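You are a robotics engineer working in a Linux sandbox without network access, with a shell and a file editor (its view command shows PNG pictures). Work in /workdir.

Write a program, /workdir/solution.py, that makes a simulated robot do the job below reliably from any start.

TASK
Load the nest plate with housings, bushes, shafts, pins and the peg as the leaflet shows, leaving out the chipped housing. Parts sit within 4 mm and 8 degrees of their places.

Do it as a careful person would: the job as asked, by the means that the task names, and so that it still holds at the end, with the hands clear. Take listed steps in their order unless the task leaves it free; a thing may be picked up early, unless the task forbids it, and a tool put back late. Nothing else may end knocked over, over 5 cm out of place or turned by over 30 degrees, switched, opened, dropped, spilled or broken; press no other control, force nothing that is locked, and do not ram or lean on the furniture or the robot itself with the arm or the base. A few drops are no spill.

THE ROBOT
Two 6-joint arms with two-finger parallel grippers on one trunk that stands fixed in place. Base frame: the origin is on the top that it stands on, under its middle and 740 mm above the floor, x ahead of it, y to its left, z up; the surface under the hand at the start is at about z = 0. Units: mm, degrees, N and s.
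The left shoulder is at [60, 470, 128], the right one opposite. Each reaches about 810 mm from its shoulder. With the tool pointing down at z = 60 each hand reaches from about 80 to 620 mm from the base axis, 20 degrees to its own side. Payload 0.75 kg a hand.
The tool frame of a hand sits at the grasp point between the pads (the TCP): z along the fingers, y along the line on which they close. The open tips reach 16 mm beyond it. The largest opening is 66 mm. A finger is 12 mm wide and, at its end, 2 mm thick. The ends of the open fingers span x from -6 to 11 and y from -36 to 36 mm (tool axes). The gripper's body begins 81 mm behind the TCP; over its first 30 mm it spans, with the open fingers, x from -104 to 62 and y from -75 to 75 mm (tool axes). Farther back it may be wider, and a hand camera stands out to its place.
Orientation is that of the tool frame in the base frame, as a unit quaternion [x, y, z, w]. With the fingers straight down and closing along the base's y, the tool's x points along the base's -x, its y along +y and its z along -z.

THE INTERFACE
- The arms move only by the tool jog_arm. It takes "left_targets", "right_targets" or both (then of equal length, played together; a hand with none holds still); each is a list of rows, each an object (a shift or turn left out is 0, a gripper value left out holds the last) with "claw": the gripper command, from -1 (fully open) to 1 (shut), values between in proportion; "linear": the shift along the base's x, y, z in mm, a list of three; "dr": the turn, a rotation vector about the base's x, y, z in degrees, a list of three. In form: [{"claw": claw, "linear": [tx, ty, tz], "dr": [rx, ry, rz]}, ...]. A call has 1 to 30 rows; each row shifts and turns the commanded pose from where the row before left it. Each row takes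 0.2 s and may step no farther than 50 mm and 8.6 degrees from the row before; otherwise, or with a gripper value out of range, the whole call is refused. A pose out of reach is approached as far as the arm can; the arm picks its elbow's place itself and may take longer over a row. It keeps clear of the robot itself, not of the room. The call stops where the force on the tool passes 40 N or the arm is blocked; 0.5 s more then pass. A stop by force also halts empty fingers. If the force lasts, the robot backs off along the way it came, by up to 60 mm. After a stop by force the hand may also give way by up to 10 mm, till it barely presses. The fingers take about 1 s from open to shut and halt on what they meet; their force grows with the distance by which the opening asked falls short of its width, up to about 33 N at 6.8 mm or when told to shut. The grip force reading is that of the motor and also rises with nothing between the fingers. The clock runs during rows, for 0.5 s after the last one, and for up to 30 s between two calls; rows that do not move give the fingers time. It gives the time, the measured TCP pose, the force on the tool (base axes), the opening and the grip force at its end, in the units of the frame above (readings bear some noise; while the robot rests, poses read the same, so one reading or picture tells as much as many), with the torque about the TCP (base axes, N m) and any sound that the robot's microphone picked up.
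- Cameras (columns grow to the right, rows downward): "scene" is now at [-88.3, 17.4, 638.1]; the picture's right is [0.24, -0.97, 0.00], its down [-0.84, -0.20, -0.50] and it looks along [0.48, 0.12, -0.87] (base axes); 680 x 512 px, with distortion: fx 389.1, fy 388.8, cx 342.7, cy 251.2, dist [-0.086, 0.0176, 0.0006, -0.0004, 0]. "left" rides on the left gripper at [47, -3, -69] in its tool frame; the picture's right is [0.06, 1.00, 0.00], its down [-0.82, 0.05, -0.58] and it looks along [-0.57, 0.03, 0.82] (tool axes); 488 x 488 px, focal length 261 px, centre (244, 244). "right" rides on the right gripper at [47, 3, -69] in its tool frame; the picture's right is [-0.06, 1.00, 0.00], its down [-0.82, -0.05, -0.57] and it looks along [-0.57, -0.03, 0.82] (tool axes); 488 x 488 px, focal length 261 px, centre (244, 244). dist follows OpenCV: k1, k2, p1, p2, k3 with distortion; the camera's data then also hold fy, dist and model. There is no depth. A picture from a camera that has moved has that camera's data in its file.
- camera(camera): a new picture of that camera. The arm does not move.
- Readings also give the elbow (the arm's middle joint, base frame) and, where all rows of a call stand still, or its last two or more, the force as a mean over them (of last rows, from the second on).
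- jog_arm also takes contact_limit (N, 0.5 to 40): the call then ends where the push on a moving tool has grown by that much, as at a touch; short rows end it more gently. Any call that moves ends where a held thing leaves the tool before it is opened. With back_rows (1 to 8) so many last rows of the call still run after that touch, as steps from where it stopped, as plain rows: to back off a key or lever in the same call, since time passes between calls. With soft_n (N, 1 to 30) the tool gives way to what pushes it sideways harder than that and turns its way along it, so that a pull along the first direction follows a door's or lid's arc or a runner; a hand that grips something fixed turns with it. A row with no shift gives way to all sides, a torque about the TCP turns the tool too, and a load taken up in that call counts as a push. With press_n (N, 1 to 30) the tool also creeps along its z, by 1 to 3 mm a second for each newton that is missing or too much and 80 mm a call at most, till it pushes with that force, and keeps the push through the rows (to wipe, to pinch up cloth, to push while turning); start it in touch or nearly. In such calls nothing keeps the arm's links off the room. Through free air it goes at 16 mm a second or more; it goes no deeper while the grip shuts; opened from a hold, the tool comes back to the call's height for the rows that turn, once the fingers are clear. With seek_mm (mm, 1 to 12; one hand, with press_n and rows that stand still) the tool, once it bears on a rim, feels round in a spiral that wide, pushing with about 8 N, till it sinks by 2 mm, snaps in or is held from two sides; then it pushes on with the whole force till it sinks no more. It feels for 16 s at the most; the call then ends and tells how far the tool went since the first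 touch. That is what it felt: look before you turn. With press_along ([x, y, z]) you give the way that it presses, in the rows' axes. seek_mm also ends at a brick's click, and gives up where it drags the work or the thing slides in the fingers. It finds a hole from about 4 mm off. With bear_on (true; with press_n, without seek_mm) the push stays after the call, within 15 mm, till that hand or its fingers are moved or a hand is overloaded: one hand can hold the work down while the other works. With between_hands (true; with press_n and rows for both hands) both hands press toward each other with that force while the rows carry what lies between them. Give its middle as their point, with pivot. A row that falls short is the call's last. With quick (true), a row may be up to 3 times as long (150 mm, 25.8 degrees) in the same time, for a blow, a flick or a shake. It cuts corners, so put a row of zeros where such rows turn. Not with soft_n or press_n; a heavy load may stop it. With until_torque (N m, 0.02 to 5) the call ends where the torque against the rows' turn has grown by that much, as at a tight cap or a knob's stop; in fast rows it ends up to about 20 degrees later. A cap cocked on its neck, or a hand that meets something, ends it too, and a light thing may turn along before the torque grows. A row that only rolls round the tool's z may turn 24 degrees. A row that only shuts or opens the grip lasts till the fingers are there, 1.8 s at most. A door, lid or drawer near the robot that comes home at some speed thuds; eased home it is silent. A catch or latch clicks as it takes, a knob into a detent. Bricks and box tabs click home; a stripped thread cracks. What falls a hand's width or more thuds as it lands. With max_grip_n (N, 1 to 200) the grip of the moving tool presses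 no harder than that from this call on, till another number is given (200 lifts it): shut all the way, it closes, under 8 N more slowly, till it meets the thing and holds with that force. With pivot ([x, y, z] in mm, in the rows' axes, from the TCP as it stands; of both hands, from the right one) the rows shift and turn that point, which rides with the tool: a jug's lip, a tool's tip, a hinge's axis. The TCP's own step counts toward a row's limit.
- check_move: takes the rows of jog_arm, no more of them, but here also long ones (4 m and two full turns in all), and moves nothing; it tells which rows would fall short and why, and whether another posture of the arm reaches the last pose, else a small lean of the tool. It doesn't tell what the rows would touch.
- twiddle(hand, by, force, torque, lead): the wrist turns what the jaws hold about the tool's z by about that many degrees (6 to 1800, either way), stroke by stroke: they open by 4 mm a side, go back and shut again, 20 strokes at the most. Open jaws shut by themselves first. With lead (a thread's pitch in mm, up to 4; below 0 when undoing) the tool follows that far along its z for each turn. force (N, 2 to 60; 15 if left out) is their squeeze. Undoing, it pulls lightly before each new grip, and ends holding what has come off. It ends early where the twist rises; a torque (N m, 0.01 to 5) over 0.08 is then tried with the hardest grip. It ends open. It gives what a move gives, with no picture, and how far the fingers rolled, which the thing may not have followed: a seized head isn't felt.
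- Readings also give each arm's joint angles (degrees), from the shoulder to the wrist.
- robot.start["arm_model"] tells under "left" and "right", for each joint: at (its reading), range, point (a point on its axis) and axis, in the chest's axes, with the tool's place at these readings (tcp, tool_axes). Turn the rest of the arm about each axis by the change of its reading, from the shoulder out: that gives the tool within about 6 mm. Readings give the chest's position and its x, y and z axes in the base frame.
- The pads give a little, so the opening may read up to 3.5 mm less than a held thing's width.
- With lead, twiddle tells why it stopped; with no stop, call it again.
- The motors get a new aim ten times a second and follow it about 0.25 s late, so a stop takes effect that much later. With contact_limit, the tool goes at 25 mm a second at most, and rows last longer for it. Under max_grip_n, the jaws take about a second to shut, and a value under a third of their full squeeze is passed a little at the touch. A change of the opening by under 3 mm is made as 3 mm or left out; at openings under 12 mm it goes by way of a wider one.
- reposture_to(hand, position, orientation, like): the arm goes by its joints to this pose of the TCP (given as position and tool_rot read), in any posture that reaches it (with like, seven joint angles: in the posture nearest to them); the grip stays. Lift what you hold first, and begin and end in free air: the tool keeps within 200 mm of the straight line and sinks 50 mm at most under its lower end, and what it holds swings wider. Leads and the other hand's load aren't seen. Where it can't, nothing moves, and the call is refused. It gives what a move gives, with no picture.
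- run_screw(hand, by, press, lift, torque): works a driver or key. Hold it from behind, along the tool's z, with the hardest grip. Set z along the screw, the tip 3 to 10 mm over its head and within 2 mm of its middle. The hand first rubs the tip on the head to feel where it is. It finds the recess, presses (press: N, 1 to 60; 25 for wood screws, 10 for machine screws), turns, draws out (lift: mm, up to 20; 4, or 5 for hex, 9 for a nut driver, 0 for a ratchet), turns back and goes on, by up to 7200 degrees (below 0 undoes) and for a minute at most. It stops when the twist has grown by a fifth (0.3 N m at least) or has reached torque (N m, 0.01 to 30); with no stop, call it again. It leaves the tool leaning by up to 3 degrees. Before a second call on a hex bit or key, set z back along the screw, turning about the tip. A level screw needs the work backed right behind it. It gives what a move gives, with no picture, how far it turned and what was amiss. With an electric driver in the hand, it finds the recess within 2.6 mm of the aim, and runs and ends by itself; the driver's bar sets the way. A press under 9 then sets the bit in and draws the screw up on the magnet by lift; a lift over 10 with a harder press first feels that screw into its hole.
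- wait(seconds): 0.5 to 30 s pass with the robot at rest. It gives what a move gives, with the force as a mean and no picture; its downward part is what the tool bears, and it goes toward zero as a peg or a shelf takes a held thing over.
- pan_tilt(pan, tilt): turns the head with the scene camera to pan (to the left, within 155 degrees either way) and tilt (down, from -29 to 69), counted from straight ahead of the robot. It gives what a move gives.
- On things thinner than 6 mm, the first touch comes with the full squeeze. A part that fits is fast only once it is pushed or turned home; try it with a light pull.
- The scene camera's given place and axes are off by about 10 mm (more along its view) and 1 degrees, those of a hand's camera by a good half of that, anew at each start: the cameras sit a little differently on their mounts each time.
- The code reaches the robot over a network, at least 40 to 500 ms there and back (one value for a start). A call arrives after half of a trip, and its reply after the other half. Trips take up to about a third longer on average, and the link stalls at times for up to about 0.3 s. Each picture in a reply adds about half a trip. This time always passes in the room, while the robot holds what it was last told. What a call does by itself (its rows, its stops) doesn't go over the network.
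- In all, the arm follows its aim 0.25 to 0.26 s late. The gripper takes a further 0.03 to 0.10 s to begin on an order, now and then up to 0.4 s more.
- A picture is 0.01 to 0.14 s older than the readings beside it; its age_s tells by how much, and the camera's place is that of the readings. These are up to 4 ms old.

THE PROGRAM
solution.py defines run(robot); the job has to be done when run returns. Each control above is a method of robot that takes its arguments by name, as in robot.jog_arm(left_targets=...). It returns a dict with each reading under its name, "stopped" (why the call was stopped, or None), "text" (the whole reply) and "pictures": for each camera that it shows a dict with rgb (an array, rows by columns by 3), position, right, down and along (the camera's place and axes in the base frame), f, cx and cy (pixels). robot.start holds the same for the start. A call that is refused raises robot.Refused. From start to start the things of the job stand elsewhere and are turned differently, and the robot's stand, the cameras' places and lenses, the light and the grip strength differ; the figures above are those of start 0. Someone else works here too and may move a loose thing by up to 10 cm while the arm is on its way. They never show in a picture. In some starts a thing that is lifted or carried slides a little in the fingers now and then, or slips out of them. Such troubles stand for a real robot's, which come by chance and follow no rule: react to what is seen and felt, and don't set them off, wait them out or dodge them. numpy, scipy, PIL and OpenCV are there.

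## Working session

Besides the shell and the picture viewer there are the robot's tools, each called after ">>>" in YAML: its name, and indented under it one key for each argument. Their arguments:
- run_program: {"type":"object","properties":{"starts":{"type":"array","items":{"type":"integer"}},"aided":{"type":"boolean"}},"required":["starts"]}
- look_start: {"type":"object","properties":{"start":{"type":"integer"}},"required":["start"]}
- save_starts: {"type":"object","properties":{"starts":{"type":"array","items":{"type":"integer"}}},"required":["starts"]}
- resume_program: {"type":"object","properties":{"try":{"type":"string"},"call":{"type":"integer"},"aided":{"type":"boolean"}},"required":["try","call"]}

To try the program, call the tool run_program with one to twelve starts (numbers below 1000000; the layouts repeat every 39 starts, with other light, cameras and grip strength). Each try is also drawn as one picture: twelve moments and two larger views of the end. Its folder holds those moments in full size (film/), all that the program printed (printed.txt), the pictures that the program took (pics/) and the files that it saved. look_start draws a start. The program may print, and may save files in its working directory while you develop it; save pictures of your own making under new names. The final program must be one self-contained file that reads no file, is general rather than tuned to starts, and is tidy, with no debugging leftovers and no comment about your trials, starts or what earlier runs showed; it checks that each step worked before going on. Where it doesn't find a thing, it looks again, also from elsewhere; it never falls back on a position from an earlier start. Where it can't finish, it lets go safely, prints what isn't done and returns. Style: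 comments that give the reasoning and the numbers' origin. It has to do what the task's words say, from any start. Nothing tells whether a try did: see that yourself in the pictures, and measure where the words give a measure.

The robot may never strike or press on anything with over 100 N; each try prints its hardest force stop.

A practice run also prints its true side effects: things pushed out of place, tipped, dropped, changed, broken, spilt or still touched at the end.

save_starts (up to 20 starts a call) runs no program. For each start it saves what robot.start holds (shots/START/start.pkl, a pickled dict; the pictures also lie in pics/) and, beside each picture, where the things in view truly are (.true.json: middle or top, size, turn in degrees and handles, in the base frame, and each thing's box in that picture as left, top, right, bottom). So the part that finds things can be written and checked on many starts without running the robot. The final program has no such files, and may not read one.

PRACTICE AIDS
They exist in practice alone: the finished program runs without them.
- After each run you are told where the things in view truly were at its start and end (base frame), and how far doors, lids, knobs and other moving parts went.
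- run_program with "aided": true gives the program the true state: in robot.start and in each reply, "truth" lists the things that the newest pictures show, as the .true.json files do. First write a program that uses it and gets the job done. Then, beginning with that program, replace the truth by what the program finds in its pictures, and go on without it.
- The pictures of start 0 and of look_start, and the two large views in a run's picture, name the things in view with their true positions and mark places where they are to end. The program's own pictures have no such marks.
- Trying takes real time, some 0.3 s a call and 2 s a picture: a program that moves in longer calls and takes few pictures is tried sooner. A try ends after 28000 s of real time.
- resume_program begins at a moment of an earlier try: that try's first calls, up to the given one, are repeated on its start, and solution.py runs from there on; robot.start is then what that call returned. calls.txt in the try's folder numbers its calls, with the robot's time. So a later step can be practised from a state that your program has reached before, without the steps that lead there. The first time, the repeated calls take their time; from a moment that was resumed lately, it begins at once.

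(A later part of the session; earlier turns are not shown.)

```bash
cd /workdir/runs/004_start0; ls . pics; cat calls.txt; grep -E '^(GO|CAM)' printed.txt; python3 -c "
import pickle
L=pickle.load(open('log.pkl','rb'))
for k,v in L[0].items(): print(k, v if k!='text' else '')
for k,v in L[2].items(): print(k, v if k!='pictures' else list(v))
"
```

```text
.:
calls.txt
film
film.png
log.pkl
pics
printed.txt
solution.py

pics:
000_left.json
000_left.png
000_right.json
000_right.png
000_scene.json
000_scene.png
003_scene.json
003_scene.png
005_scene.json
005_scene.png
007_left.json
007_left.png
009_left.json
009_left.png
012_left.json
012_left.png
014_left.json
014_left.png
016_left.json
016_left.png
019_left.json
019_left.png
1 2.6 s jog_arm
2 4.3 s jog_arm
3 4.4 s camera
4 5.9 s pan_tilt
5 6.1 s camera
6 8.3 s jog_arm
7 8.5 s camera
8 10.1 s jog_arm
9 10.2 s camera
10 11.7 s jog_arm
11 11.9 s camera
12 13.3 s jog_arm
13 13.5 s camera
14 14.9 s jog_arm
15 15.1 s camera
16 17.2 s jog_arm
17 17.4 s camera
GO right [250, -400, 250] -> [251.1, -397.8, 260.4] [ 0.7 -0.3  0. ] [] 2.23
GO left [250, 400, 250] -> [252.3, 398.0, 254.9] [-0.5 -0.5  0.3] [] 1.25
CAM scene 1.2098872661590576 taken
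CAM scene 2.0520269870758057 taken
GO left [350, 150, 250] -> [349.9, 151.2, 247.3] [ 0.2  0.1 -0.2] [] 1.46
CAM left 0.8770971298217773 taken
GO left [480, 230, 230] -> [476.5, 231.5, 227.3] [0.2 0.5 0.2] [] 0.98
CAM left 0.8108038902282715 taken
GO left [480, 100, 230] -> [478.4, 99.6, 224.3] [ 0.2  0.5 -0.7] [] 0.92
CAM left 1.154832124710083 taken
GO left [500, 120, 140] -> [498.2, 118.4, 126.0] [ 0.8  1.  -0.6] [] 1.04
CAM left 0.7528283596038818 taken
GO left [500, 0, 140] -> [498.1, 31.9, 133.0] [ 0.1  0.2 -0.1] [] 0.96
CAM left 0.7771143913269043 taken
GO left [500, 230, 140] -> [500.1, 262.1, 131.4] [ 0.1  0.7 -0.1] [] 1.63
CAM left 1.229146957397461 taken
stopped None
text 
t 2.6
left_position [343.7, 237.7, 242.9]
left_tool_rot [0.002, 1.0, 0.006, -0.008]
left_wrist_force [-0.2, 0.1, -0.5]
left_moment [-0.01, -0.03, 0.03]
left_width 66.0
left_finger_force 0.1
left_joint angles [39.3, 2.3, 0.0, 84.5, 0.1, 94.5, 39.0]
left_elbow [115.0, 425.1, 424.9]
right_position [251.1, -397.8, 260.4]
right_tool_rot [0.0, 1.0, 0.006, 0.003]
right_wrist_force [2.4, 0.7, 1.3]
right_moment [0.01, -0.04, -0.07]
right_width 66.0
right_finger_force 0.0
right_joint angles [20.1, -29.2, 0.0, 111.3, 0.6, 97.5, 20.2]
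right_elbow [-29.0, -503.1, 419.0]
right joints allow a turn about the tool's z of [150.0, -190.0]
chest position [-0.1, -0.1, 127.9]
chest axes [[1.0, 0.0, 0.0], [0.0, 1.0, 0.0], [0.0, 0.0, 1.0]]
head pan, tilt [13.6, 60.3]
truth [{'name': 'printed housing', 'centre': [150.0, 164.0, 10.0], 'size': [58.0, 48.0, 20.0], 'yaw': -85.0, 'tilt': 0, 'foot_top_z': [0.0, 20.0]}, {'name': 'printed housing', 'centre': [142.0, 308.0, 12.0], 'size': [58.0, 48.0, 23.0], 'yaw': -177.0, 'tilt': 0, 'foot_top_z': [0.0, 23.0]}, {'name': 'flanged bush', 'centre': [398.0, -336.0, 11.0], 'size': [34.0, 34.0, 22.0], 'yaw': -54.0, 'tilt': 0, 'foot_top_z': [0.0, 22.0]}, {'name': 'steel shaft', 'centre': [280.0, -134.0, 38.0], 'size': [16.0, 16.0, 66.0], 'yaw': -88.0, 'tilt': 0, 'foot_top_z': [5.0, 71.0]}, {'name': 'thick pin', 'centre': [143.0, -186.0, 29.0], 'size': [25.0, 25.0, 57.0], 'yaw': 103.0, 'tilt': 0, 'foot_top_z': [0.0, 57.0]}, {'name': 'printed housing', 'centre': [217.0, 497.0, 10.0], 'size': [58.0, 48.0, 20.0], 'yaw': -12.0, 'tilt': 0, 'foot_top_z': [0.0, 20.0]}, {'name': 'printed housing', 'centre': [297.0, 577.0, 12.0], 'size': [58.0, 48.0, 23.0], 'yaw': -9.0, 'tilt': 0, 'foot_top_z': [0.0, 23.0]}, {'name': 'flanged bush', 'centre': [515.0, 100.0, 11.0], 'size': [34.0, 34.0, 22.0], 'yaw': 11.0, 'tilt': 0, 'foot_top_z': [0.0, 22.0]}, {'name': 'steel shaft', 'centre': [282.0, -190.0, 38.0], 'size': [16.0, 16.0, 66.0], 'yaw': -88.0, 'tilt': 0, 'foot_top_z': [5.0, 71.0]}, {'name': 'thick pin', 'centre': [468.0, -8.0, 29.0], 'size': [25.0, 25.0, 57.0], 'yaw': -134.0, 'tilt': 0, 'foot_top_z': [0.0, 57.0]}, {'name': 'printed housing', 'centre': [422.0, 501.0, 10.0], 'size': [58.0, 48.0, 20.0], 'yaw': 55.0, 'tilt': 0, 'foot_top_z': [0.0, 20.0]}, {'name': 'printed housing', 'centre': [484.0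, 201.0, 12.0], 'size': [58.0, 48.0, 23.0], 'yaw': -175.0, 'tilt': 0, 'foot_top_z': [0.0, 23.0]}, {'name': 'flanged bush', 'centre': [373.0, -58.0, 11.0], 'size': [34.0, 34.0, 22.0], 'yaw': 105.0, 'tilt': 0, 'foot_top_z': [0.0, 22.0]}, {'name': 'steel shaft', 'centre': [284.0, -246.0, 38.0], 'size': [16.0, 16.0, 66.0], 'yaw': -88.0, 'tilt': 0, 'foot_top_z': [5.0, 71.0]}, {'name': 'thick pin', 'centre': [431.0, 45.0, 29.0], 'size': [25.0, 25.0, 57.0], 'yaw': -13.0, 'tilt': 0, 'foot_top_z': [0.0, 57.0]}, {'name': 'ready peg', 'centre': [192.0, -57.0, 17.0], 'size': [22.0, 22.0, 34.0], 'yaw': 63.0, 'tilt': 0, 'foot_top_z': [0.0, 34.0]}]
pictures {}
stopped None
text taken
taken 
truth [{'name': 'printed housing', 'centre': [150.0, 164.0, 10.0], 'size': [58.0, 48.0, 20.0], 'yaw': -85.0, 'tilt': 0, 'foot_top_z': [0.0, 20.0]}, {'name': 'printed housing', 'centre': [142.0, 308.0, 12.0], 'size': [58.0, 48.0, 23.0], 'yaw': -177.0, 'tilt': 0, 'foot_top_z': [0.0, 23.0]}, {'name': 'flanged bush', 'centre': [398.0, -336.0, 11.0], 'size': [34.0, 34.0, 22.0], 'yaw': -54.0, 'tilt': 0, 'foot_top_z': [0.0, 22.0]}, {'name': 'steel shaft', 'centre': [280.0, -134.0, 38.0], 'size': [16.0, 16.0, 66.0], 'yaw': -88.0, 'tilt': 0, 'foot_top_z': [5.0, 71.0]}, {'name': 'thick pin', 'centre': [143.0, -186.0, 29.0], 'size': [25.0, 25.0, 57.0], 'yaw': 103.0, 'tilt': 0, 'foot_top_z': [0.0, 57.0]}, {'name': 'printed housing', 'centre': [217.0, 497.0, 10.0], 'size': [58.0, 48.0, 20.0], 'yaw': -12.0, 'tilt': 0, 'foot_top_z': [0.0, 20.0]}, {'name': 'printed housing', 'centre': [297.0, 577.0, 12.0], 'size': [58.0, 48.0, 23.0], 'yaw': -9.0, 'tilt': 0, 'foot_top_z': [0.0, 23.0]}, {'name': 'flanged bush', 'centre': [515.0, 100.0, 11.0], 'size': [34.0, 34.0, 22.0], 'yaw': 11.0, 'tilt': 0, 'foot_top_z': [0.0, 22.0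]}, {'name': 'steel shaft', 'centre': [282.0, -190.0, 38.0], 'size': [16.0, 16.0, 66.0], 'yaw': -88.0, 'tilt': 0, 'foot_top_z': [5.0, 71.0]}, {'name': 'thick pin', 'centre': [468.0, -8.0, 29.0], 'size': [25.0, 25.0, 57.0], 'yaw': -134.0, 'tilt': 0, 'foot_top_z': [0.0, 57.0]}, {'name': 'printed housing', 'centre': [422.0, 501.0, 10.0], 'size': [58.0, 48.0, 20.0], 'yaw': 55.0, 'tilt': 0, 'foot_top_z': [0.0, 20.0]}, {'name': 'printed housing', 'centre': [484.0, 201.0, 12.0], 'size': [58.0, 48.0, 23.0], 'yaw': -175.0, 'tilt': 0, 'foot_top_z': [0.0, 23.0]}, {'name': 'flanged bush', 'centre': [373.0, -58.0, 11.0], 'size': [34.0, 34.0, 22.0], 'yaw': 105.0, 'tilt': 0, 'foot_top_z': [0.0, 22.0]}, {'name': 'steel shaft', 'centre': [284.0, -246.0, 38.0], 'size': [16.0, 16.0, 66.0], 'yaw': -88.0, 'tilt': 0, 'foot_top_z': [5.0, 71.0]}, {'name': 'thick pin', 'centre': [431.0, 45.0, 29.0], 'size': [25.0, 25.0, 57.0], 'yaw': -13.0, 'tilt': 0, 'foot_top_z': [0.0, 57.0]}, {'name': 'ready peg', 'centre': [192.0, -57.0, 17.0], 'size': [22.0, 22.0, 34.0], 'yaw': 63.0, 'tilt': 0, 'foot_top_z': [0.0, 34.0]}]
pictures ['scene']
```

View /workdir/runs/004_start0/film.png

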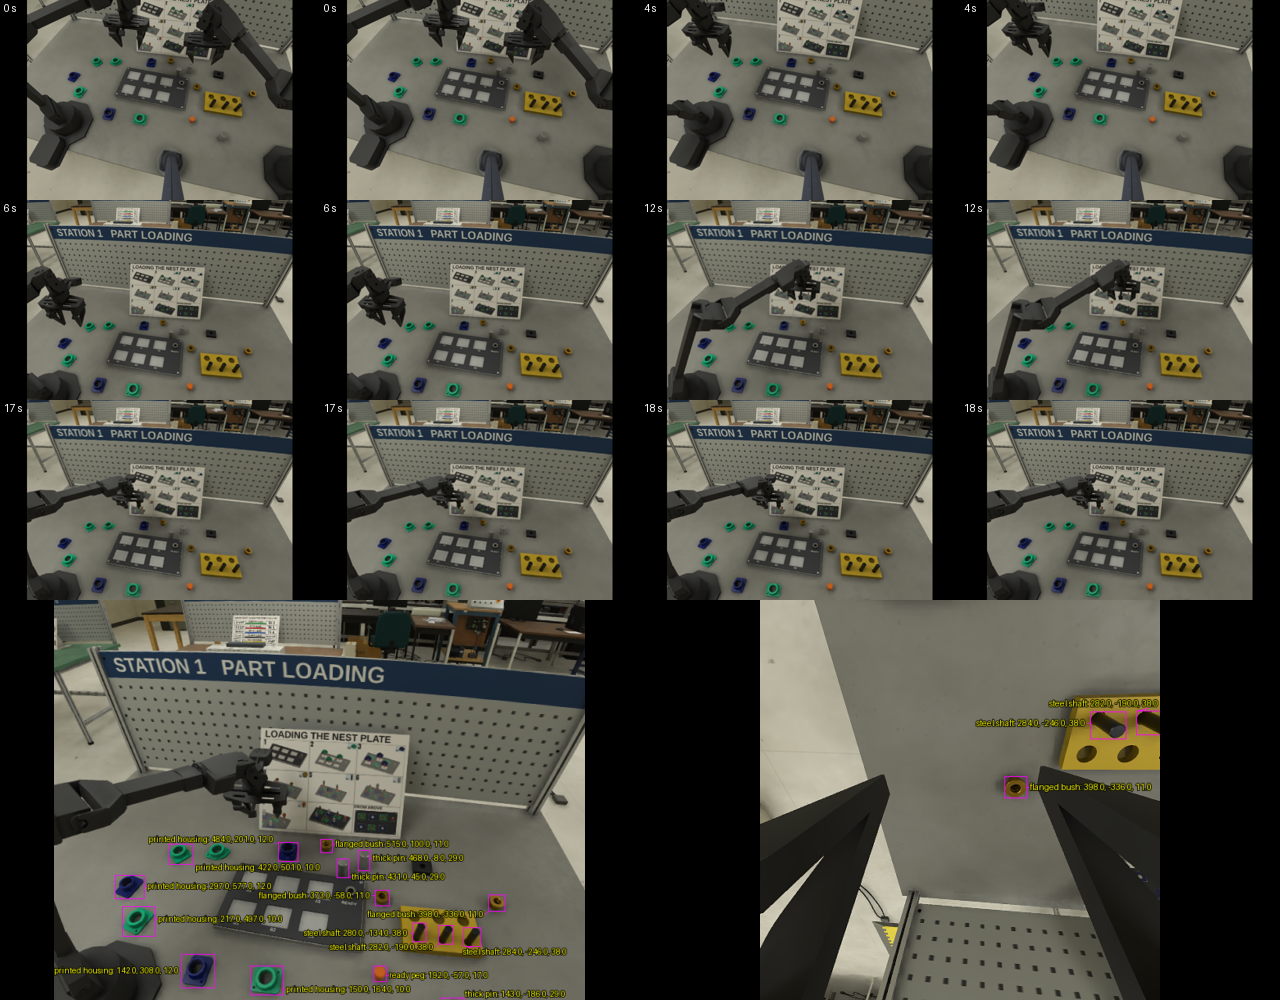

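```bash
cd /workdir; python3 -c "
import cv2,numpy as np
p='runs/004_start0/pics/'
ims=[cv2.resize(cv2.imread(p+n+'_left.png')[::-1,::-1],None,fx=1.4,fy=1.4,interpolation=cv2.INTER_CUBIC) for n in ['007','009','012','014','016','019']]
cv2.imwrite('w/a.jpg',np.vstack([np.hstack(ims[:3]),np.hstack(ims[3:])]),[1,92])
im=cv2.imread(p+'005_scene.png')[150:310,280:490]
cv2.imwrite('w/b.jpg',cv2.resize(im,None,fx=6,fy=6,interpolation=cv2.INTER_CUBIC),[1,92])
"
```

```text
(no output)
```

View /workdir/w/a.jpg

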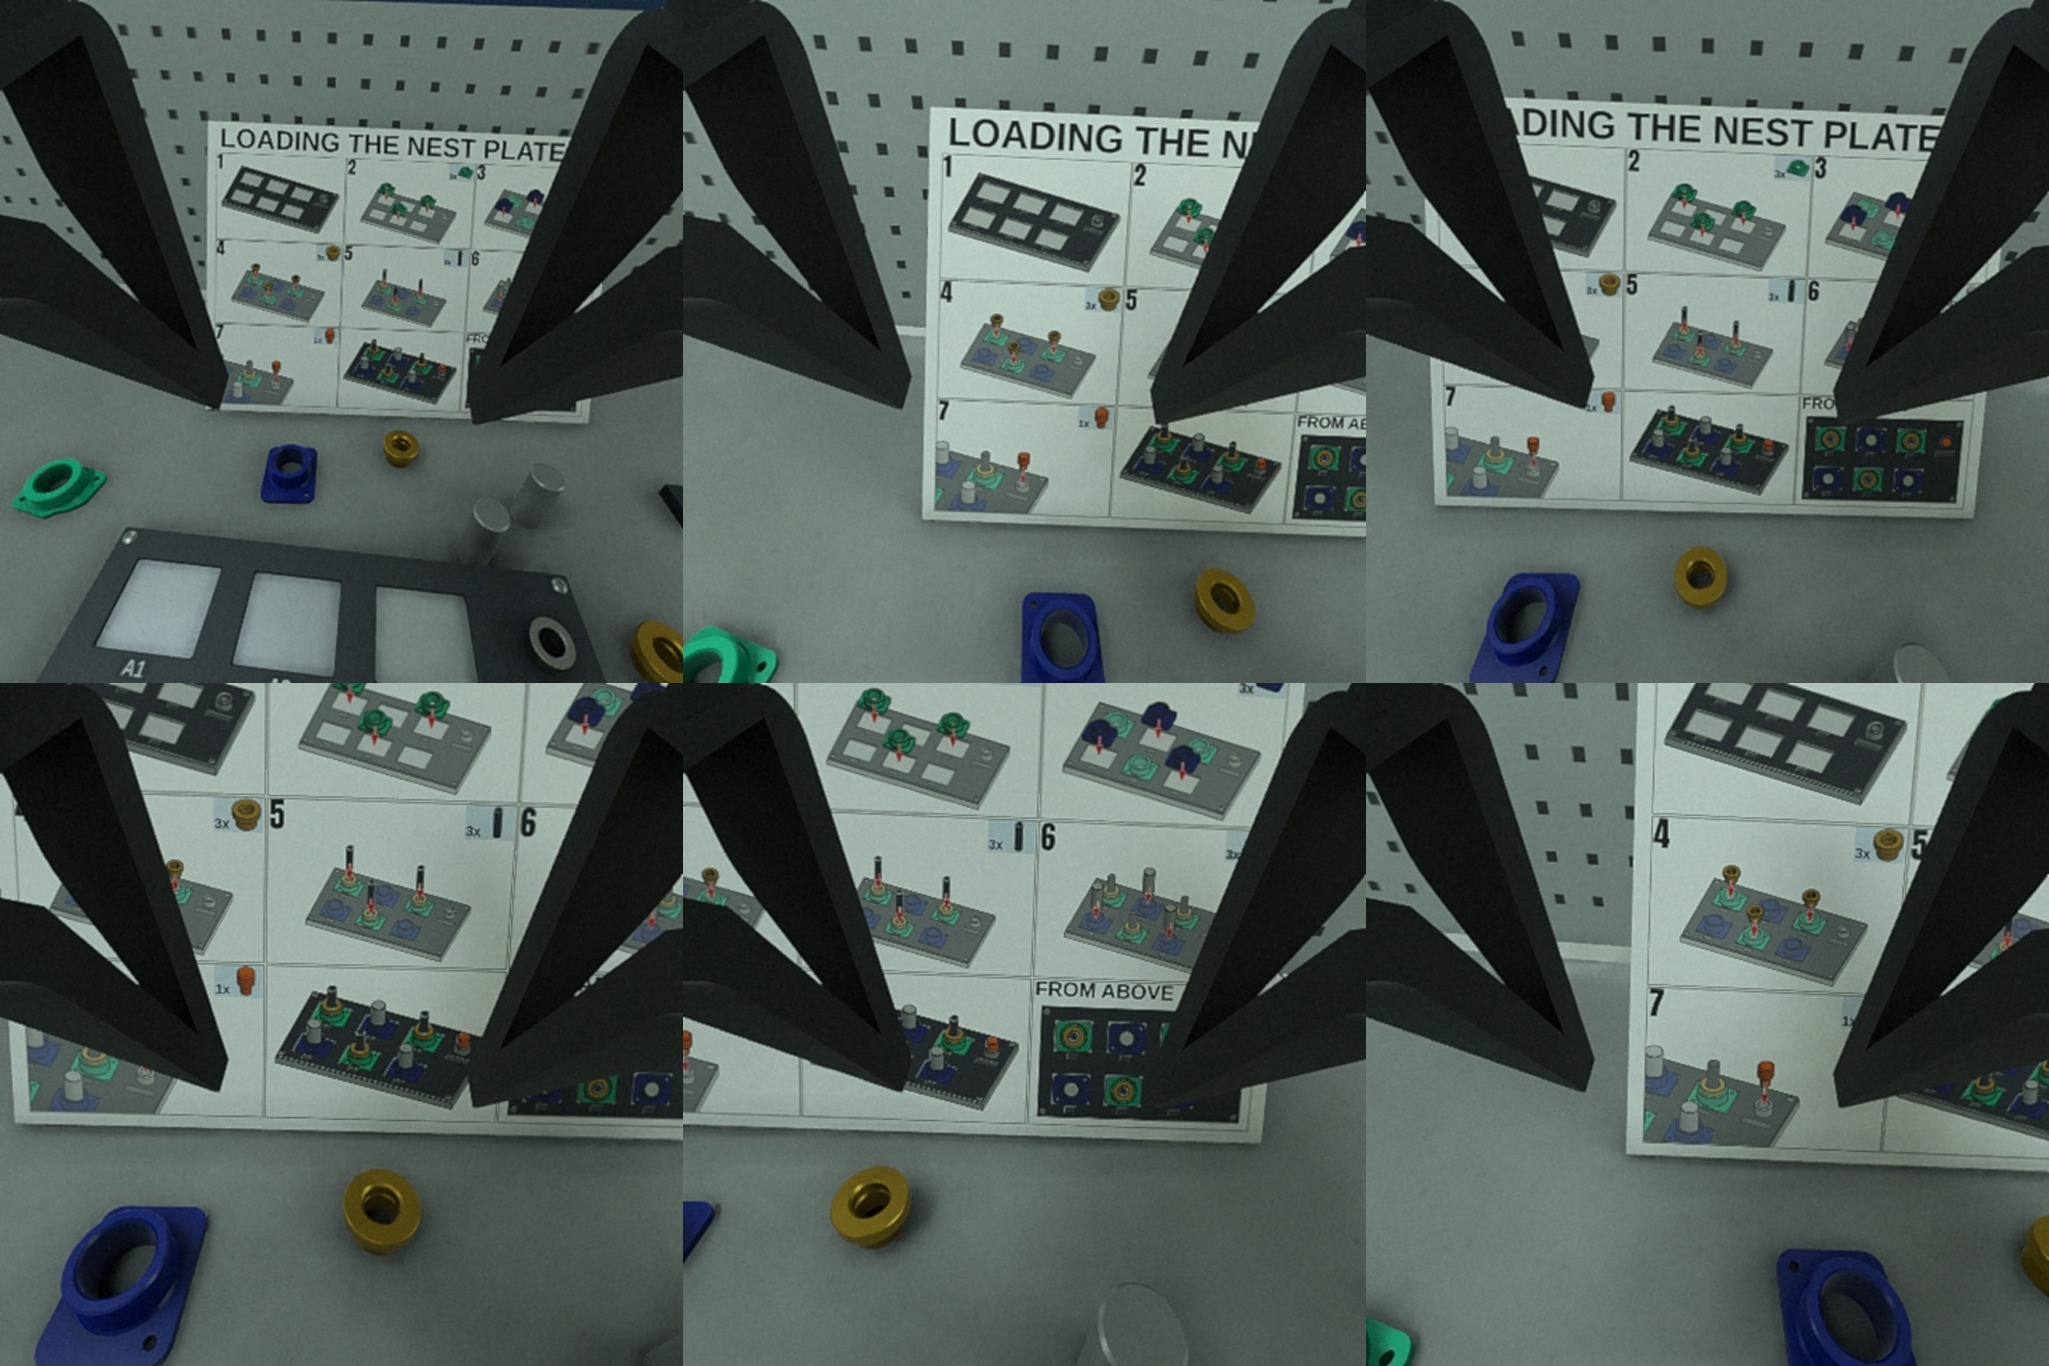

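```bash
cd /workdir
cat > solution.py <<'E'
import numpy as np, pickle, time
from scipy.spatial.transform import Rotation as Rot
LOG=[]
def run(robot):
    st=robot.start
    rng=np.random.default_rng(1)
    cmd={h:[np.array(st[h+'_position'],float),Rot.from_quat(st[h+'_tool_rot'])] for h in('left','right')}
    last={}
    def tool(yaw,tilt):
        return Rot.from_euler('z',yaw,degrees=True)*Rot.from_euler('y',180-tilt,degrees=True)
    def go(h,p,R,claw=None,step=40,hold=1):
        p0,R0=cmd[h]; d=np.array(p,float)-p0; rv=(R*R0.inv()).as_rotvec(degrees=True)
        n=int(max(1,np.ceil(np.linalg.norm(d)/step),np.ceil(np.linalg.norm(rv)/8)))
        rows=[dict(linear=(d/n).tolist(),dr=(rv/n).tolist()) for i in range(n)]+[{}]*hold
        rows=[dict(r) for r in rows]
        for r in rows: r['claw']=-1 if claw is None else claw
        r=robot.jog_arm(**{h+'_targets':rows})
        cmd[h]=[np.array(p,float),R]
        if 'reach' in r['text'] or r['stopped']: print('!!',r['stopped'],[l for l in r['text'].split('\n') if 'reach' in l])
        r=dict(r); r.pop('truth',None)
        LOG.append(('go',h,np.array(p,float),R.as_matrix(),r))
        return r
    def cam(c):
        r=robot.camera(camera=c); LOG.append(('cam',c,r['pictures'][c])); return r
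    go('right',[250,-420,250],tool(0,0))
    go('left',[250,420,250],tool(0,0))
    robot.pan_tilt(pan=0,tilt=58)
    cam('scene')
    C=np.array([330,110,0.])
    for h,s in(('left',1),('right',-1)):
        sh=np.array([60,470*s,128.])
        k=0
        while k<30:
            p=C+[rng.uniform(-200,60),rng.uniform(-250,250),rng.uniform(110,240)]
            az=np.degrees(np.arctan2(p[1]-sh[1],p[0]-sh[0]))
            yaw=az+rng.uniform(-100,100); tilt=rng.choice([0,0,10,20])
            R=tool(yaw,tilt)
            w=p-200*R.as_matrix()[:,2]
            if np.linalg.norm(w-sh)>590 or w[0]<150: continue
            c=p+R.apply([47,0,-69]); a=R.apply([-.57,0,.82]); a=a/np.linalg.norm(a)
            a2=R.apply([-.25,0,.97]); hit=c-a2*c[2]/a2[2]
            if np.linalg.norm(hit-C)>90 or abs(yaw)>115: continue
            if np.linalg.norm((R*cmd[h][1].inv()).as_rotvec(degrees=True))>120: continue
            go(h,p,R); cam(h); k+=1
        go(h,[300,s*150,150],tool(-s*45,0))
        for ax in range(3):
            for d in [1]*8+[-1]*10:
                p=cmd[h][0].copy(); p[ax]+=d*1.5
                go(h,p,cmd[h][1],hold=0)
        go(h,[250,420*s,250],tool(0,0))
    pickle.dump(LOG,open('log.pkl','wb'))
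E
python3 - <<'E'
import pickle,numpy as np,cv2
ims=[]
for s in range(39):
    d=pickle.load(open(f'/workdir/shots/{s}/start.pkl','rb'))
    im=d['pictures']['right']['rgb'][::-1,::-1,::-1][0:260,60:428].copy()
    cv2.putText(im,str(s),(10,30),0,1,(0,0,255),2); ims.append(im)
ims.append(ims[0]*0)
cv2.imwrite('/workdir/w/a.jpg',np.vstack([np.hstack(ims[i*5:i*5+5]) for i in range(8)]),[1,90])
E
```

```text
(no output)
```

View /workdir/w/a.jpg

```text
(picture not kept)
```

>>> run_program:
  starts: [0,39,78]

```text
start 0: the program ran to its end; ended at 248 s after 236 calls; force stops 0; side effects: none; picture: runs/005_start0/film.png
truly, at the start (base frame, mm): printed housing middle [150.0, 164.0, 10.0], turned -85.0 degrees; printed housing middle [142.0, 308.0, 12.0], turned -177.0 degrees; flanged bush middle [398.0, -336.0, 11.0], turned -54.0 degrees; steel shaft middle [280.0, -134.0, 38.0], turned -88.0 degrees; thick pin middle [143.0, -186.0, 29.0], turned 103.0 degrees; printed housing middle [217.0, 497.0, 10.0], turned -12.0 degrees; printed housing middle [297.0, 577.0, 12.0], turned -9.0 degrees; flanged bush middle [515.0, 100.0, 11.0], turned 11.0 degrees; steel shaft middle [282.0, -190.0, 38.0], turned -88.0 degrees; thick pin middle [468.0, -8.0, 29.0], turned -134.0 degrees; printed housing middle [422.0, 501.0, 10.0], turned 55.0 degrees; printed housing middle [484.0, 201.0, 12.0], turned -175.0 degrees; flanged bush middle [373.0, -58.0, 11.0], turned 105.0 degrees; steel shaft middle [284.0, -246.0, 38.0], turned -88.0 degrees; thick pin middle [431.0, 45.0, 29.0], turned -13.0 degrees; ready peg middle [192.0, -57.0, 17.0], turned 63.0 degrees
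truly, at the end (base frame, mm): printed housing middle [150.0, 164.0, 10.0], turned -85.0 degrees; printed housing middle [142.0, 308.0, 12.0], turned -177.0 degrees; flanged bush middle [398.0, -336.0, 11.0], turned -54.0 degrees; steel shaft middle [280.0, -134.0, 38.0], turned -88.0 degrees; thick pin middle [143.0, -186.0, 29.0], turned 103.0 degrees; printed housing middle [217.0, 497.0, 10.0], turned -12.0 degrees; printed housing middle [297.0, 577.0, 12.0], turned -9.0 degrees; flanged bush middle [515.0, 100.0, 11.0], turned 11.0 degrees; steel shaft middle [282.0, -190.0, 38.0], turned -88.0 degrees; thick pin middle [468.0, -8.0, 29.0], turned -134.0 degrees; printed housing middle [422.0, 501.0, 10.0], turned 55.0 degrees; printed housing middle [484.0, 201.0, 12.0], turned -175.0 degrees; flanged bush middle [373.0, -58.0, 11.0], turned 105.0 degrees; steel shaft middle [284.0, -246.0, 38.0], turned -88.0 degrees; thick pin middle [431.0, 45.0, 29.0], turned -13.0 degrees; ready peg middle [192.0, -57.0, 17.0], turned 63.0 degrees

start 39: the program ran to its end; ended at 309 s after 236 calls; force stops 0; side effects: none; picture: runs/005_start39/film.png
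truly, at the start (base frame, mm): printed housing middle [150.0, 164.0, 10.0], turned -85.0 degrees; printed housing middle [142.0, 308.0, 12.0], turned -177.0 degrees; flanged bush middle [398.0, -336.0, 11.0], turned -54.0 degrees; steel shaft middle [280.0, -134.0, 38.0], turned -88.0 degrees; thick pin middle [143.0, -186.0, 29.0], turned 103.0 degrees; printed housing middle [217.0, 497.0, 10.0], turned -12.0 degrees; printed housing middle [297.0, 577.0, 12.0], turned -9.0 degrees; flanged bush middle [515.0, 100.0, 11.0], turned 11.0 degrees; steel shaft middle [282.0, -190.0, 38.0], turned -88.0 degrees; thick pin middle [468.0, -8.0, 29.0], turned -134.0 degrees; printed housing middle [422.0, 501.0, 10.0], turned 55.0 degrees; printed housing middle [484.0, 201.0, 12.0], turned -175.0 degrees; flanged bush middle [373.0, -58.0, 11.0], turned 105.0 degrees; steel shaft middle [284.0, -246.0, 38.0], turned -88.0 degrees; thick pin middle [431.0, 45.0, 29.0], turned -13.0 degrees; ready peg middle [192.0, -57.0, 17.0], turned 63.0 degrees
truly, at the end (base frame, mm): printed housing middle [150.0, 164.0, 10.0], turned -85.0 degrees; printed housing middle [142.0, 308.0, 12.0], turned -177.0 degrees; flanged bush middle [398.0, -336.0, 11.0], turned -54.0 degrees; steel shaft middle [280.0, -134.0, 38.0], turned -88.0 degrees; thick pin middle [143.0, -186.0, 29.0], turned 103.0 degrees; printed housing middle [217.0, 497.0, 10.0], turned -12.0 degrees; printed housing middle [297.0, 577.0, 12.0], turned -9.0 degrees; flanged bush middle [515.0, 100.0, 11.0], turned 11.0 degrees; steel shaft middle [282.0, -190.0, 38.0], turned -88.0 degrees; thick pin middle [468.0, -8.0, 29.0], turned -134.0 degrees; printed housing middle [422.0, 501.0, 10.0], turned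 55.0 degrees; printed housing middle [484.0, 201.0, 12.0], turned -175.0 degrees; flanged bush middle [373.0, -58.0, 11.0], turned 105.0 degrees; steel shaft middle [284.0, -246.0, 38.0], turned -88.0 degrees; thick pin middle [431.0, 45.0, 29.0], turned -13.0 degrees; ready peg middle [192.0, -57.0, 17.0], turned 63.0 degrees

start 78: the program ran to its end; ended at 253 s after 236 calls; force stops 0; side effects: none; picture: runs/005_start78/film.png
truly, at the start (base frame, mm): printed housing middle [150.0, 164.0, 10.0], turned -85.0 degrees; printed housing middle [142.0, 308.0, 12.0], turned -177.0 degrees; flanged bush middle [398.0, -336.0, 11.0], turned -54.0 degrees; steel shaft middle [280.0, -134.0, 38.0], turned -88.0 degrees; thick pin middle [143.0, -186.0, 29.0], turned 103.0 degrees; printed housing middle [217.0, 497.0, 10.0], turned -12.0 degrees; printed housing middle [297.0, 577.0, 12.0], turned -9.0 degrees; flanged bush middle [515.0, 100.0, 11.0], turned 11.0 degrees; steel shaft middle [282.0, -190.0, 38.0], turned -88.0 degrees; thick pin middle [468.0, -8.0, 29.0], turned -134.0 degrees; printed housing middle [422.0, 501.0, 10.0], turned 55.0 degrees; printed housing middle [484.0, 201.0, 12.0], turned -175.0 degrees; flanged bush middle [373.0, -58.0, 11.0], turned 105.0 degrees; steel shaft middle [284.0, -246.0, 38.0], turned -88.0 degrees; thick pin middle [431.0, 45.0, 29.0], turned -13.0 degrees; ready peg middle [192.0, -57.0, 17.0], turned 63.0 degrees
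truly, at the end (base frame, mm): printed housing middle [150.0, 164.0, 10.0], turned -85.0 degrees; printed housing middle [142.0, 308.0, 12.0], turned -177.0 degrees; flanged bush middle [398.0, -336.0, 11.0], turned -54.0 degrees; steel shaft middle [280.0, -134.0, 38.0], turned -88.0 degrees; thick pin middle [143.0, -186.0, 29.0], turned 103.0 degrees; printed housing middle [217.0, 497.0, 10.0], turned -12.0 degrees; printed housing middle [297.0, 577.0, 12.0], turned -9.0 degrees; flanged bush middle [515.0, 100.0, 11.0], turned 11.0 degrees; steel shaft middle [282.0, -190.0, 38.0], turned -88.0 degrees; thick pin middle [468.0, -8.0, 29.0], turned -134.0 degrees; printed housing middle [422.0, 501.0, 10.0], turned 55.0 degrees; printed housing middle [484.0, 201.0, 12.0], turned -175.0 degrees; flanged bush middle [373.0, -58.0, 11.0], turned 105.0 degrees; steel shaft middle [284.0, -246.0, 38.0], turned -88.0 degrees; thick pin middle [431.0, 45.0, 29.0], turned -13.0 degrees; ready peg middle [192.0, -57.0, 17.0], turned 63.0 degrees
```

```bash
cd /workdir; cat runs/005_start*/printed.txt; cat > w/kin.py <<'E'
import numpy as np
from scipy.spatial.transform import Rotation as Rot
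SH={'left':np.array([60,470,128.]),'right':np.array([60,-470,128.])}
def rx(a): c,s=np.cos(a),np.sin(a); return np.array([[1,0,0],[0,c,-s],[0,s,c]])
def ry(a): c,s=np.cos(a),np.sin(a); return np.array([[c,0,s],[0,1,0],[-s,0,c]])
def rz(a): c,s=np.cos(a),np.sin(a); return np.array([[c,-s,0],[s,c,0],[0,0,1]])
def q6(h,q):
    s=-1 if h=='left' else 1
    return np.radians([s*q[0],q[1],q[3],s*q[4],q[5],s*q[6]])
def frames(h,q):
    P=[];A=[]
    p=SH[h];R=rz(q[0]);P.append(p);A.append(R[:,2])
    R=R@ry(q[1]);P.append(p);A.append(R[:,1])
    p=p+R@[60,0,300];R=R@ry(q[2]);P.append(p);A.append(R[:,1])
    p=p+R@[0,0,300];R=R@rz(q[3]);P.append(p);A.append(R[:,2])
    R=R@ry(q[4]);P.append(p);A.append(R[:,1])
    R=R@rz(q[5]);P.append(p);A.append(R[:,2])
    return p+R[:,2]*199.7,R,np.array(P),np.array(A)
def fk(h,q): return frames(h,q)[:2]
def ik(h,p,R):
    w=p-R[:,2]*199.7-SH[h]
    a=np.arctan2(w[1],w[0]); r=np.hypot(w[0],w[1]); d=np.linalg.norm(w)
    L1=np.hypot(60,300);L2=300;o=np.arctan2(60,300)
    e=np.arccos(np.clip((d*d-L1*L1-L2*L2)/(2*L1*L2),-1,1))
    q2=np.arctan2(r,w[2])-np.arctan2(L2*np.sin(e),L1+L2*np.cos(e))-o
    q3=e+o
    M=(rz(a)@ry(q2+q3)).T@R
    return np.array([a,q2,q3,np.arctan2(M[1,2],M[0,2]),np.arccos(M[2,2]),np.arctan2(M[2,1],-M[2,0])])
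E
python3 - <<'E'
import sys; sys.path.insert(0,'/workdir/w')
from kin import *
import pickle
np.set_printoptions(precision=2,suppress=True,linewidth=200)
L=pickle.load(open('/workdir/runs/005_start0/log.pkl','rb'))
G=[l for l in L if l[0]=='go']
for i,(_,h,p,R,r) in enumerate(G[2:88]):
    if 8<i<29: continue
    q=q6(h,r[h+'_joint angles']); pf,Rf=fk(h,q)
    pr=np.array(r[h+'_position']); Rr=Rot.from_quat(r[h+'_tool_rot']).as_matrix()
    print(i,h[0],p,'err',pr-p,'fk',pf-pr,np.round(np.linalg.norm(Rot.from_matrix(Rf@Rr.T).as_rotvec(degrees=True)),2),'dq',np.degrees(q-ik(h,p,R)),r[h+'_wrist_force'])
E
```

```text
0 l [351.68 156.47 143.81] err [-2.08  3.13 -1.51] fk [ 0.08 -0.3  -0.06] 0.12 dq [-0.11 -0.32  0.78  0.3  -0.04  0.06] [-3.3, 3.5, -0.8]
1 l [318.58 186.93 166.06] err [-1.38 -1.73 -4.06] fk [ 0.34 -0.64 -0.02] 0.19 dq [-0.81  0.6   0.02  0.9  -0.22 -0.94] [4.5, -3.3, -0.4]
2 l [327.41 158.49 229.3 ] err [ 0.19  2.71 -1.7 ] fk [-0.2  -0.46 -0.28] 0.16 dq [ 0.16 -0.16  0.59  0.1  -0.14 -0.67] [-3.5, 4.0, -2.5]
3 l [292.57 206.81 177.8 ] err [-0.67 -1.41 -2.4 ] fk [ 0.28 -0.76  0.15] 0.13 dq [ 0.33  1.03 -0.78 -1.1   0.85  0.39] [2.7, -4.0, 0.7]
4 l [324.54  81.39 137.21] err [-0.94  2.81 -2.21] fk [-0.01 -0.67 -0.39] 0.1 dq [-0.24 -0.18  0.79  0.7  -0.31 -0.2 ] [-2.9, 4.1, -1.0]
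5 l [287.48 263.02 191.94] err [-1.38 -1.62  0.86] fk [ 0.4  -0.31  0.23] 0.2 dq [ 0.23  0.5  -0.64 -1.    0.95  0.7 ] [2.2, -2.4, 1.1]
6 l [380.76 182.86 233.1 ] err [-1.36  1.54 -1.6 ] fk [-0.01 -0.06 -0.52] 0.09 dq [ 0.53  0.27  0.02 -1.1   0.7   0.28] [-3.7, 4.8, -2.9]
7 l [274.93 109.49 165.18] err [-0.43 -0.99 -6.68] fk [ 0.15 -0.55  0.5 ] 0.06 dq [ 0.14  0.81  0.05 -0.62 -0.29  0.42] [3.1, -5.2, 1.0]
8 l [275.73 170.16 142.5 ] err [-2.03 -1.66 -3.  ] fk [-0.01 -0.54  0.23] 0.07 dq [ 0.07  0.75 -0.41 -1.    0.46  0.06] [1.9, -4.0, -0.1]
29 l [256.85 101.71 235.41] err [ 2.55 -0.31 -7.51] fk [-0.02 -0.22 -0.1 ] 0.08 dq [ 0.18  0.89  0.21  0.2  -0.2   0.  ] [1.6, -3.2, -0.8]
30 l [300. 150. 150.] err [-1.9  0.  -3.3] fk [ 0.26 -0.3   0.11] 0.06 dq [ 0.03  0.32  0.19 -0.5  -0.01  0.13] [2.1, -3.3, 1.0]
31 l [301.5 150.  150. ] err [-3.4  0.1 -3.3] fk [ 0.26 -0.4   0.11] 0.08 dq [-0.14  0.15  0.42 -0.5  -0.07  0.06] [0.3, -2.7, -0.1]
32 l [303. 150. 150.] err [-3.4  1.6 -3.3] fk [ 0.44 -0.65  0.11] 0.07 dq [-0.01 -0.02  0.65 -0.5  -0.13  0.09] [-0.8, 0.8, -0.9]
33 l [304.5 150.  150. ] err [-4.2  2.2 -3.3] fk [ 0.08 -0.56  0.12] 0.1 dq [-0.08 -0.18  0.88 -0.5  -0.1   0.12] [-1.8, 0.9, -0.6]
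34 l [306. 150. 150.] err [-4.   2.3 -2. ] fk [-0.15 -0.28 -0.17] 0.13 dq [-0.05 -0.35  0.91 -0.5  -0.06  0.15] [-3.4, 3.3, -1.6]
35 l [307.5 150.  150. ] err [-4.2  2.6 -0.6] fk [ 0.29 -0.56 -0.04] 0.09 dq [-0.02 -0.52  0.85 -0.5  -0.02  0.18] [-3.6, 2.6, -1.2]
36 l [309. 150. 150.] err [-3.9  3.1 -1.1] fk [-0.07 -0.63 -0.43] 0.07 dq [ 0.01 -0.49  0.98 -0.5  -0.09  0.21] [-3.6, 2.3, -0.7]
37 l [310.5 150.  150. ] err [-4.7  3.5 -1.2] fk [-0.22 -0.6  -0.33] 0.07 dq [-0.05 -0.66  1.22 -0.5  -0.15  0.15] [-3.5, 3.8, -1.5]
38 l [312. 150. 150.] err [-5.   3.1 -0.3] fk [-0.13 -0.7   0.11] 0.18 dq [-0.12 -0.74  1.06 -0.5  -0.02  0.18] [-3.4, 3.4, -1.0]
39 l [310.5 150.  150. ] err [-2.2  3.2 -0.3] fk [-0.41 -0.39 -0.27] 0.16 dq [ 0.25 -0.36  0.62 -0.6   0.25  0.55] [-2.6, 2.1, -0.6]
40 l [309. 150. 150.] err [-0.6  3.1 -0.2] fk [-0.51 -0.29 -0.37] 0.16 dq [ 0.41 -0.19  0.38 -0.6   0.31  0.71] [-0.3, 0.8, 0.1]
41 l [307.5 150.  150. ] err [ 0.9  3.  -0.2] fk [-0.29 -0.46 -0.37] 0.08 dq [ 0.58 -0.02  0.15 -0.6   0.28  0.88] [0.7, -1.0, 1.1]
42 l [306. 150. 150.] err [ 1.6  2.9 -1.1] fk [ 0.44 -0.27  0.02] 0.09 dq [ 0.75  0.15  0.01 -0.6   0.24  0.95] [2.5, -2.5, 1.6]
43 l [304.5 150.  150. ] err [ 1.4  2.  -1.5] fk [ 0.19 -0.3  -0.09] 0.15 dq [ 0.62  0.32 -0.12 -0.6   0.3   0.92] [2.5, -2.6, 1.0]
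44 l [303. 150. 150.] err [ 1.3  2.2 -2.8] fk [ 0.04 -0.53 -0.32] 0.18 dq [ 0.59  0.48 -0.05 -0.6   0.27  0.89] [3.4, -2.9, 1.8]
45 l [301.5 150.  150. ] err [ 2.1  1.7 -2.8] fk [ 0.18 -0.46 -0.32] 0.18 dq [ 0.66  0.65 -0.28 -0.6   0.33  0.96] [3.2, -3.5, 0.4]
46 l [300. 150. 150.] err [ 2.1  2.6 -5.3] fk [ 0.11 -0.47  0.35] 0.07 dq [ 0.73  0.72 -0.01 -0.6   0.19  1.03] [2.9, -3.6, 0.8]
47 l [298.5 150.  150. ] err [ 2.5  2.  -4.6] fk [-0.2  -0.31 -0.16] 0.07 dq [ 0.7   0.78 -0.13 -0.6   0.25  1.  ] [3.4, -4.2, 0.8]
48 l [297. 150. 150.] err [ 1.7  2.4 -4.2] fk [ 0.29 -0.64  0.01] 0.05 dq [ 0.68  0.65 -0.06 -0.6   0.21  0.98] [3.0, -3.9, 0.6]
49 l [297.  151.5 150. ] err [ 0.8  1.8 -4.3] fk [ 0.3  -0.37 -0.02] 0.1 dq [ 0.55  0.67 -0.06 -0.6   0.29  0.85] [3.8, -4.4, -0.6]
50 l [297. 153. 150.] err [ 0.2  1.2 -4.5] fk [ 0.23 -0.37  0.05] 0.1 dq [ 0.42  0.69 -0.06 -0.6   0.27  0.72] [2.9, -4.4, 0.0]
51 l [297.  154.5 150. ] err [-0.4  0.1 -4.4] fk [ 0.24 -0.   -0.37] 0.11 dq [ 0.29  0.81 -0.16 -0.6   0.35  0.59] [3.0, -4.4, 0.8]
52 l [297. 156. 150.] err [-1.1  0.1 -4.4] fk [-0.04 -0.21 -0.33] 0.17 dq [ 0.16  0.73 -0.06 -0.6   0.32  0.46] [3.9, -4.6, 0.1]
53 l [297.  157.5 150. ] err [-1.   0.2 -4.1] fk [ 0.54 -0.43  0.41] 0.12 dq [ 0.22  0.65 -0.15 -0.6   0.3   0.42] [2.3, -4.7, 0.4]
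54 l [297. 159. 150.] err [-0.8  0.3 -3.7] fk [-0.02 -0.45 -0.13] 0.07 dq [ 0.19  0.67 -0.14 -0.6   0.37  0.49] [2.6, -4.7, 0.8]
55 l [297.  160.5 150. ] err [-1.8  0.5 -3.7] fk [ 0.53 -0.44 -0.11] 0.07 dq [ 0.16  0.59 -0.04 -0.6   0.35  0.46] [2.9, -4.6, -0.5]
56 l [297. 162. 150.] err [-1.8 -0.5 -4.6] fk [ 0.68 -0.03  0.46] 0.09 dq [ 0.12  0.71 -0.13 -0.6   0.32  0.42] [2.9, -5.2, 0.6]
57 l [297.  160.5 150. ] err [-1.7  1.3 -4.2] fk [ 0.58 -0.33  0.06] 0.07 dq [ 0.26  0.49  0.16 -0.6   0.25  0.56] [0.4, -1.8, -0.9]
58 l [297. 159. 150.] err [-1.6  2.8 -4.1] fk [ 0.48 -0.33 -0.04] 0.07 dq [ 0.39  0.27  0.46 -0.6   0.17  0.69] [0.9, -1.6, -0.7]
59 l [297.  157.5 150. ] err [-1.6  4.3 -4.1] fk [ 0.48 -0.33 -0.04] 0.07 dq [ 0.52  0.05  0.75 -0.6   0.1   0.82] [-0.1, 1.2, -1.0]
60 l [297. 156. 150.] err [-1.6  5.6 -3.9] fk [ 0.46 -0.11  0.43] 0.05 dq [ 0.66 -0.27  1.04 -0.6   0.02  0.96] [-1.1, 2.9, -2.1]
61 l [297.  154.5 150. ] err [-0.9  5.6 -1.5] fk [ 0.26 -0.36 -0.11] 0.14 dq [ 0.69 -0.39  0.84 -0.6   0.15  0.99] [-1.9, 4.3, -1.8]
62 l [297. 153. 150.] err [-1.3  5.6 -0.7] fk [-0.07 -0.15  0.1 ] 0.15 dq [ 0.62 -0.61  0.94 -0.6   0.17  0.92] [-2.8, 4.4, -1.4]
63 l [297.  151.5 150. ] err [-1.5  5.7 -1.1] fk [ 0.5  -0.36 -0.02] 0.15 dq [ 0.65 -0.53  0.94 -0.6   0.09  0.95] [-1.9, 4.9, -1.3]
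64 l [297. 150. 150.] err [-0.5  6.  -1.3] fk [ 0.39 -0.33  0.33] 0.1 dq [ 0.78 -0.55  0.94 -0.6   0.01  0.98] [-2.4, 5.0, -0.9]
65 l [297.  148.5 150. ] err [-0.7  6.1 -0.8] fk [-0.04 -0.38 -0.02] 0.15 dq [ 0.7  -0.57  0.94 -0.6   0.13  1.  ] [-1.8, 4.5, -1.4]
66 l [297. 147. 150.] err [-1.   6.1 -1.2] fk [ 0.31 -0.09  0.02] 0.12 dq [ 0.73 -0.6   1.05 -0.6   0.05  0.93] [-2.9, 3.5, -1.4]
67 l [297.  147.  151.5] err [-0.3  4.5 -0.8] fk [ 0.14 -0.35 -0.21] 0.17 dq [ 0.63 -0.34  0.66 -0.6   0.08  0.93] [-3.0, 4.3, -1.9]
68 l [297. 147. 153.] err [-0.8  4.9 -1.7] fk [ 0.29 -0.29 -0.29] 0.11 dq [ 0.63 -0.28  0.77 -0.6   0.11  0.83] [-1.4, 3.2, -1.6]
69 l [297.  147.  154.5] err [-1.   5.3 -2.7] fk [ 0.14 -0.22 -0.27] 0.09 dq [ 0.63 -0.22  0.88 -0.6   0.13  0.83] [-2.0, 1.9, -1.7]
70 l [297. 147. 156.] err [-1.1  4.8 -2.9] fk [ 0.37  0.1  -0.55] 0.23 dq [ 0.63 -0.16  0.9  -0.6   0.06  0.83] [-1.2, 3.0, -1.1]
71 l [297.  147.  157.5] err [-1.3  5.3 -3.7] fk [ 0.49 -0.29 -0.22] 0.09 dq [ 0.63 -0.11  0.92 -0.6   0.09  0.83] [-1.6, 2.9, -3.1]
72 l [297. 147. 159.] err [-0.9  4.7 -3.7] fk [ 0.49 -0.23 -0.19] 0.09 dq [ 0.63 -0.05  0.83 -0.6   0.02  0.83] [-1.8, 2.3, -1.7]
73 l [297.  147.  160.5] err [-0.7  4.6 -3.6] fk [ 0.27 -0.1  -0.24] 0.1 dq [ 0.63  0.    0.75 -0.6   0.15  0.83] [-1.6, 3.2, -1.8]
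74 l [297. 147. 162.] err [-0.5  4.4 -4.1] fk [ 0.4  -0.34 -0.22] 0.09 dq [ 0.63  0.05  0.78 -0.6  -0.03  0.83] [-1.0, 2.9, -2.0]
75 l [297.  147.  160.5] err [-0.4  4.2 -2.4] fk [ 0.3  -0.14 -0.42] 0.09 dq [ 0.63  0.    0.55 -0.6   0.25  0.83] [-1.1, 1.7, -0.2]
76 l [297. 147. 159.] err [ 0.   2.9 -0.8] fk [ 0.8  -0.04 -0.02] 0.09 dq [ 0.63 -0.05  0.23 -0.6   0.22  0.83] [0.2, -0.3, 0.3]
77 l [297.  147.  157.5] err [0.3 2.5 0.7] fk [ 0.09 -0.25 -0.54] 0.21 dq [ 0.53 -0.11  0.12 -0.6   0.29  0.83] [1.0, -0.2, 0.2]
78 l [297. 147. 156.] err [0.8 2.  1.3] fk [-0.05 -0.23 -0.15] 0.16 dq [ 0.53 -0.16 -0.   -0.6   0.26  0.83] [0.7, -1.4, 1.6]
79 l [297.  147.  154.5] err [0.7 2.1 2.2] fk [ 0.19 -0.52 -0.07] 0.17 dq [ 0.53 -0.22 -0.12 -0.6   0.33  0.83] [1.8, -1.6, 1.8]
80 l [297. 147. 153.] err [1.  1.7 3. ] fk [-0.02 -0.23 -0.39] 0.18 dq [ 0.53 -0.28 -0.13 -0.6   0.31  0.83] [0.1, 0.3, 1.2]
81 l [297.  147.  151.5] err [0.5 2.  2.1] fk [ 0.23 -0.19 -0.05] 0.18 dq [ 0.53 -0.34  0.06 -0.6   0.18  0.83] [0.7, -0.7, 1.2]
82 l [297. 147. 150.] err [0.5 2.2 2.6] fk [ 0.1  -0.22 -0.07] 0.18 dq [ 0.53 -0.4   0.05 -0.6   0.25  0.83] [1.3, -0.8, 0.7]
83 l [297.  147.  148.5] err [0.5 2.1 2.7] fk [ 0.18 -0.22  0.31] 0.15 dq [ 0.53 -0.46  0.04 -0.6   0.22  0.83] [0.8, 0.1, 2.3]
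84 l [297. 147. 147.] err [0.3 2.6 3. ] fk [ 0.45 -0.82  0.49] 0.17 dq [ 0.53 -0.52  0.03 -0.6   0.19  0.83] [0.4, -0.1, 1.5]
85 l [250. 420. 250.] err [-1.3 -0.9  2. ] fk [ 0.35 -0.13  0.24] 0.23 dq [ 0.04 -0.08 -0.38 -0.4   0.45  0.54] [1.7, -1.9, 0.5]
```

```bash
cd /workdir; cat > w/sheet.py <<'E'
import sys,cv2,numpy as np,glob,os
# usage: sheet.py out cols scale files...
out,cols,sc=sys.argv[1],int(sys.argv[2]),float(sys.argv[3])
ims=[]
for f in sys.argv[4:]:
    im=cv2.imread(f)
    if im.shape[0]==im.shape[1]: im=im[::-1,::-1].copy()
    im=cv2.resize(im,None,fx=sc,fy=sc,interpolation=cv2.INTER_CUBIC if sc>1 else cv2.INTER_AREA)
    cv2.putText(im,os.path.basename(f)[:-4],(5,18),0,.6,(0,255,255),2); ims.append(im)
H=max(i.shape[0] for i in ims);W=max(i.shape[1] for i in ims)
ims=[cv2.copyMakeBorder(i,0,H-i.shape[0],0,W-i.shape[1],0) for i in ims]
while len(ims)%cols: ims.append(ims[0]*0)
cv2.imwrite(out,np.vstack([np.hstack(ims[i:i+cols]) for i in range(0,len(ims),cols)]),[1,92])
E
python3 w/sheet.py w/a.jpg 3 1.3 $(ls runs/005_start78/pics/*left.png | sed -n '2,4p') $(ls runs/005_start78/pics/*right.png | sed -n '2,4p')
```

```text
(no output)
```

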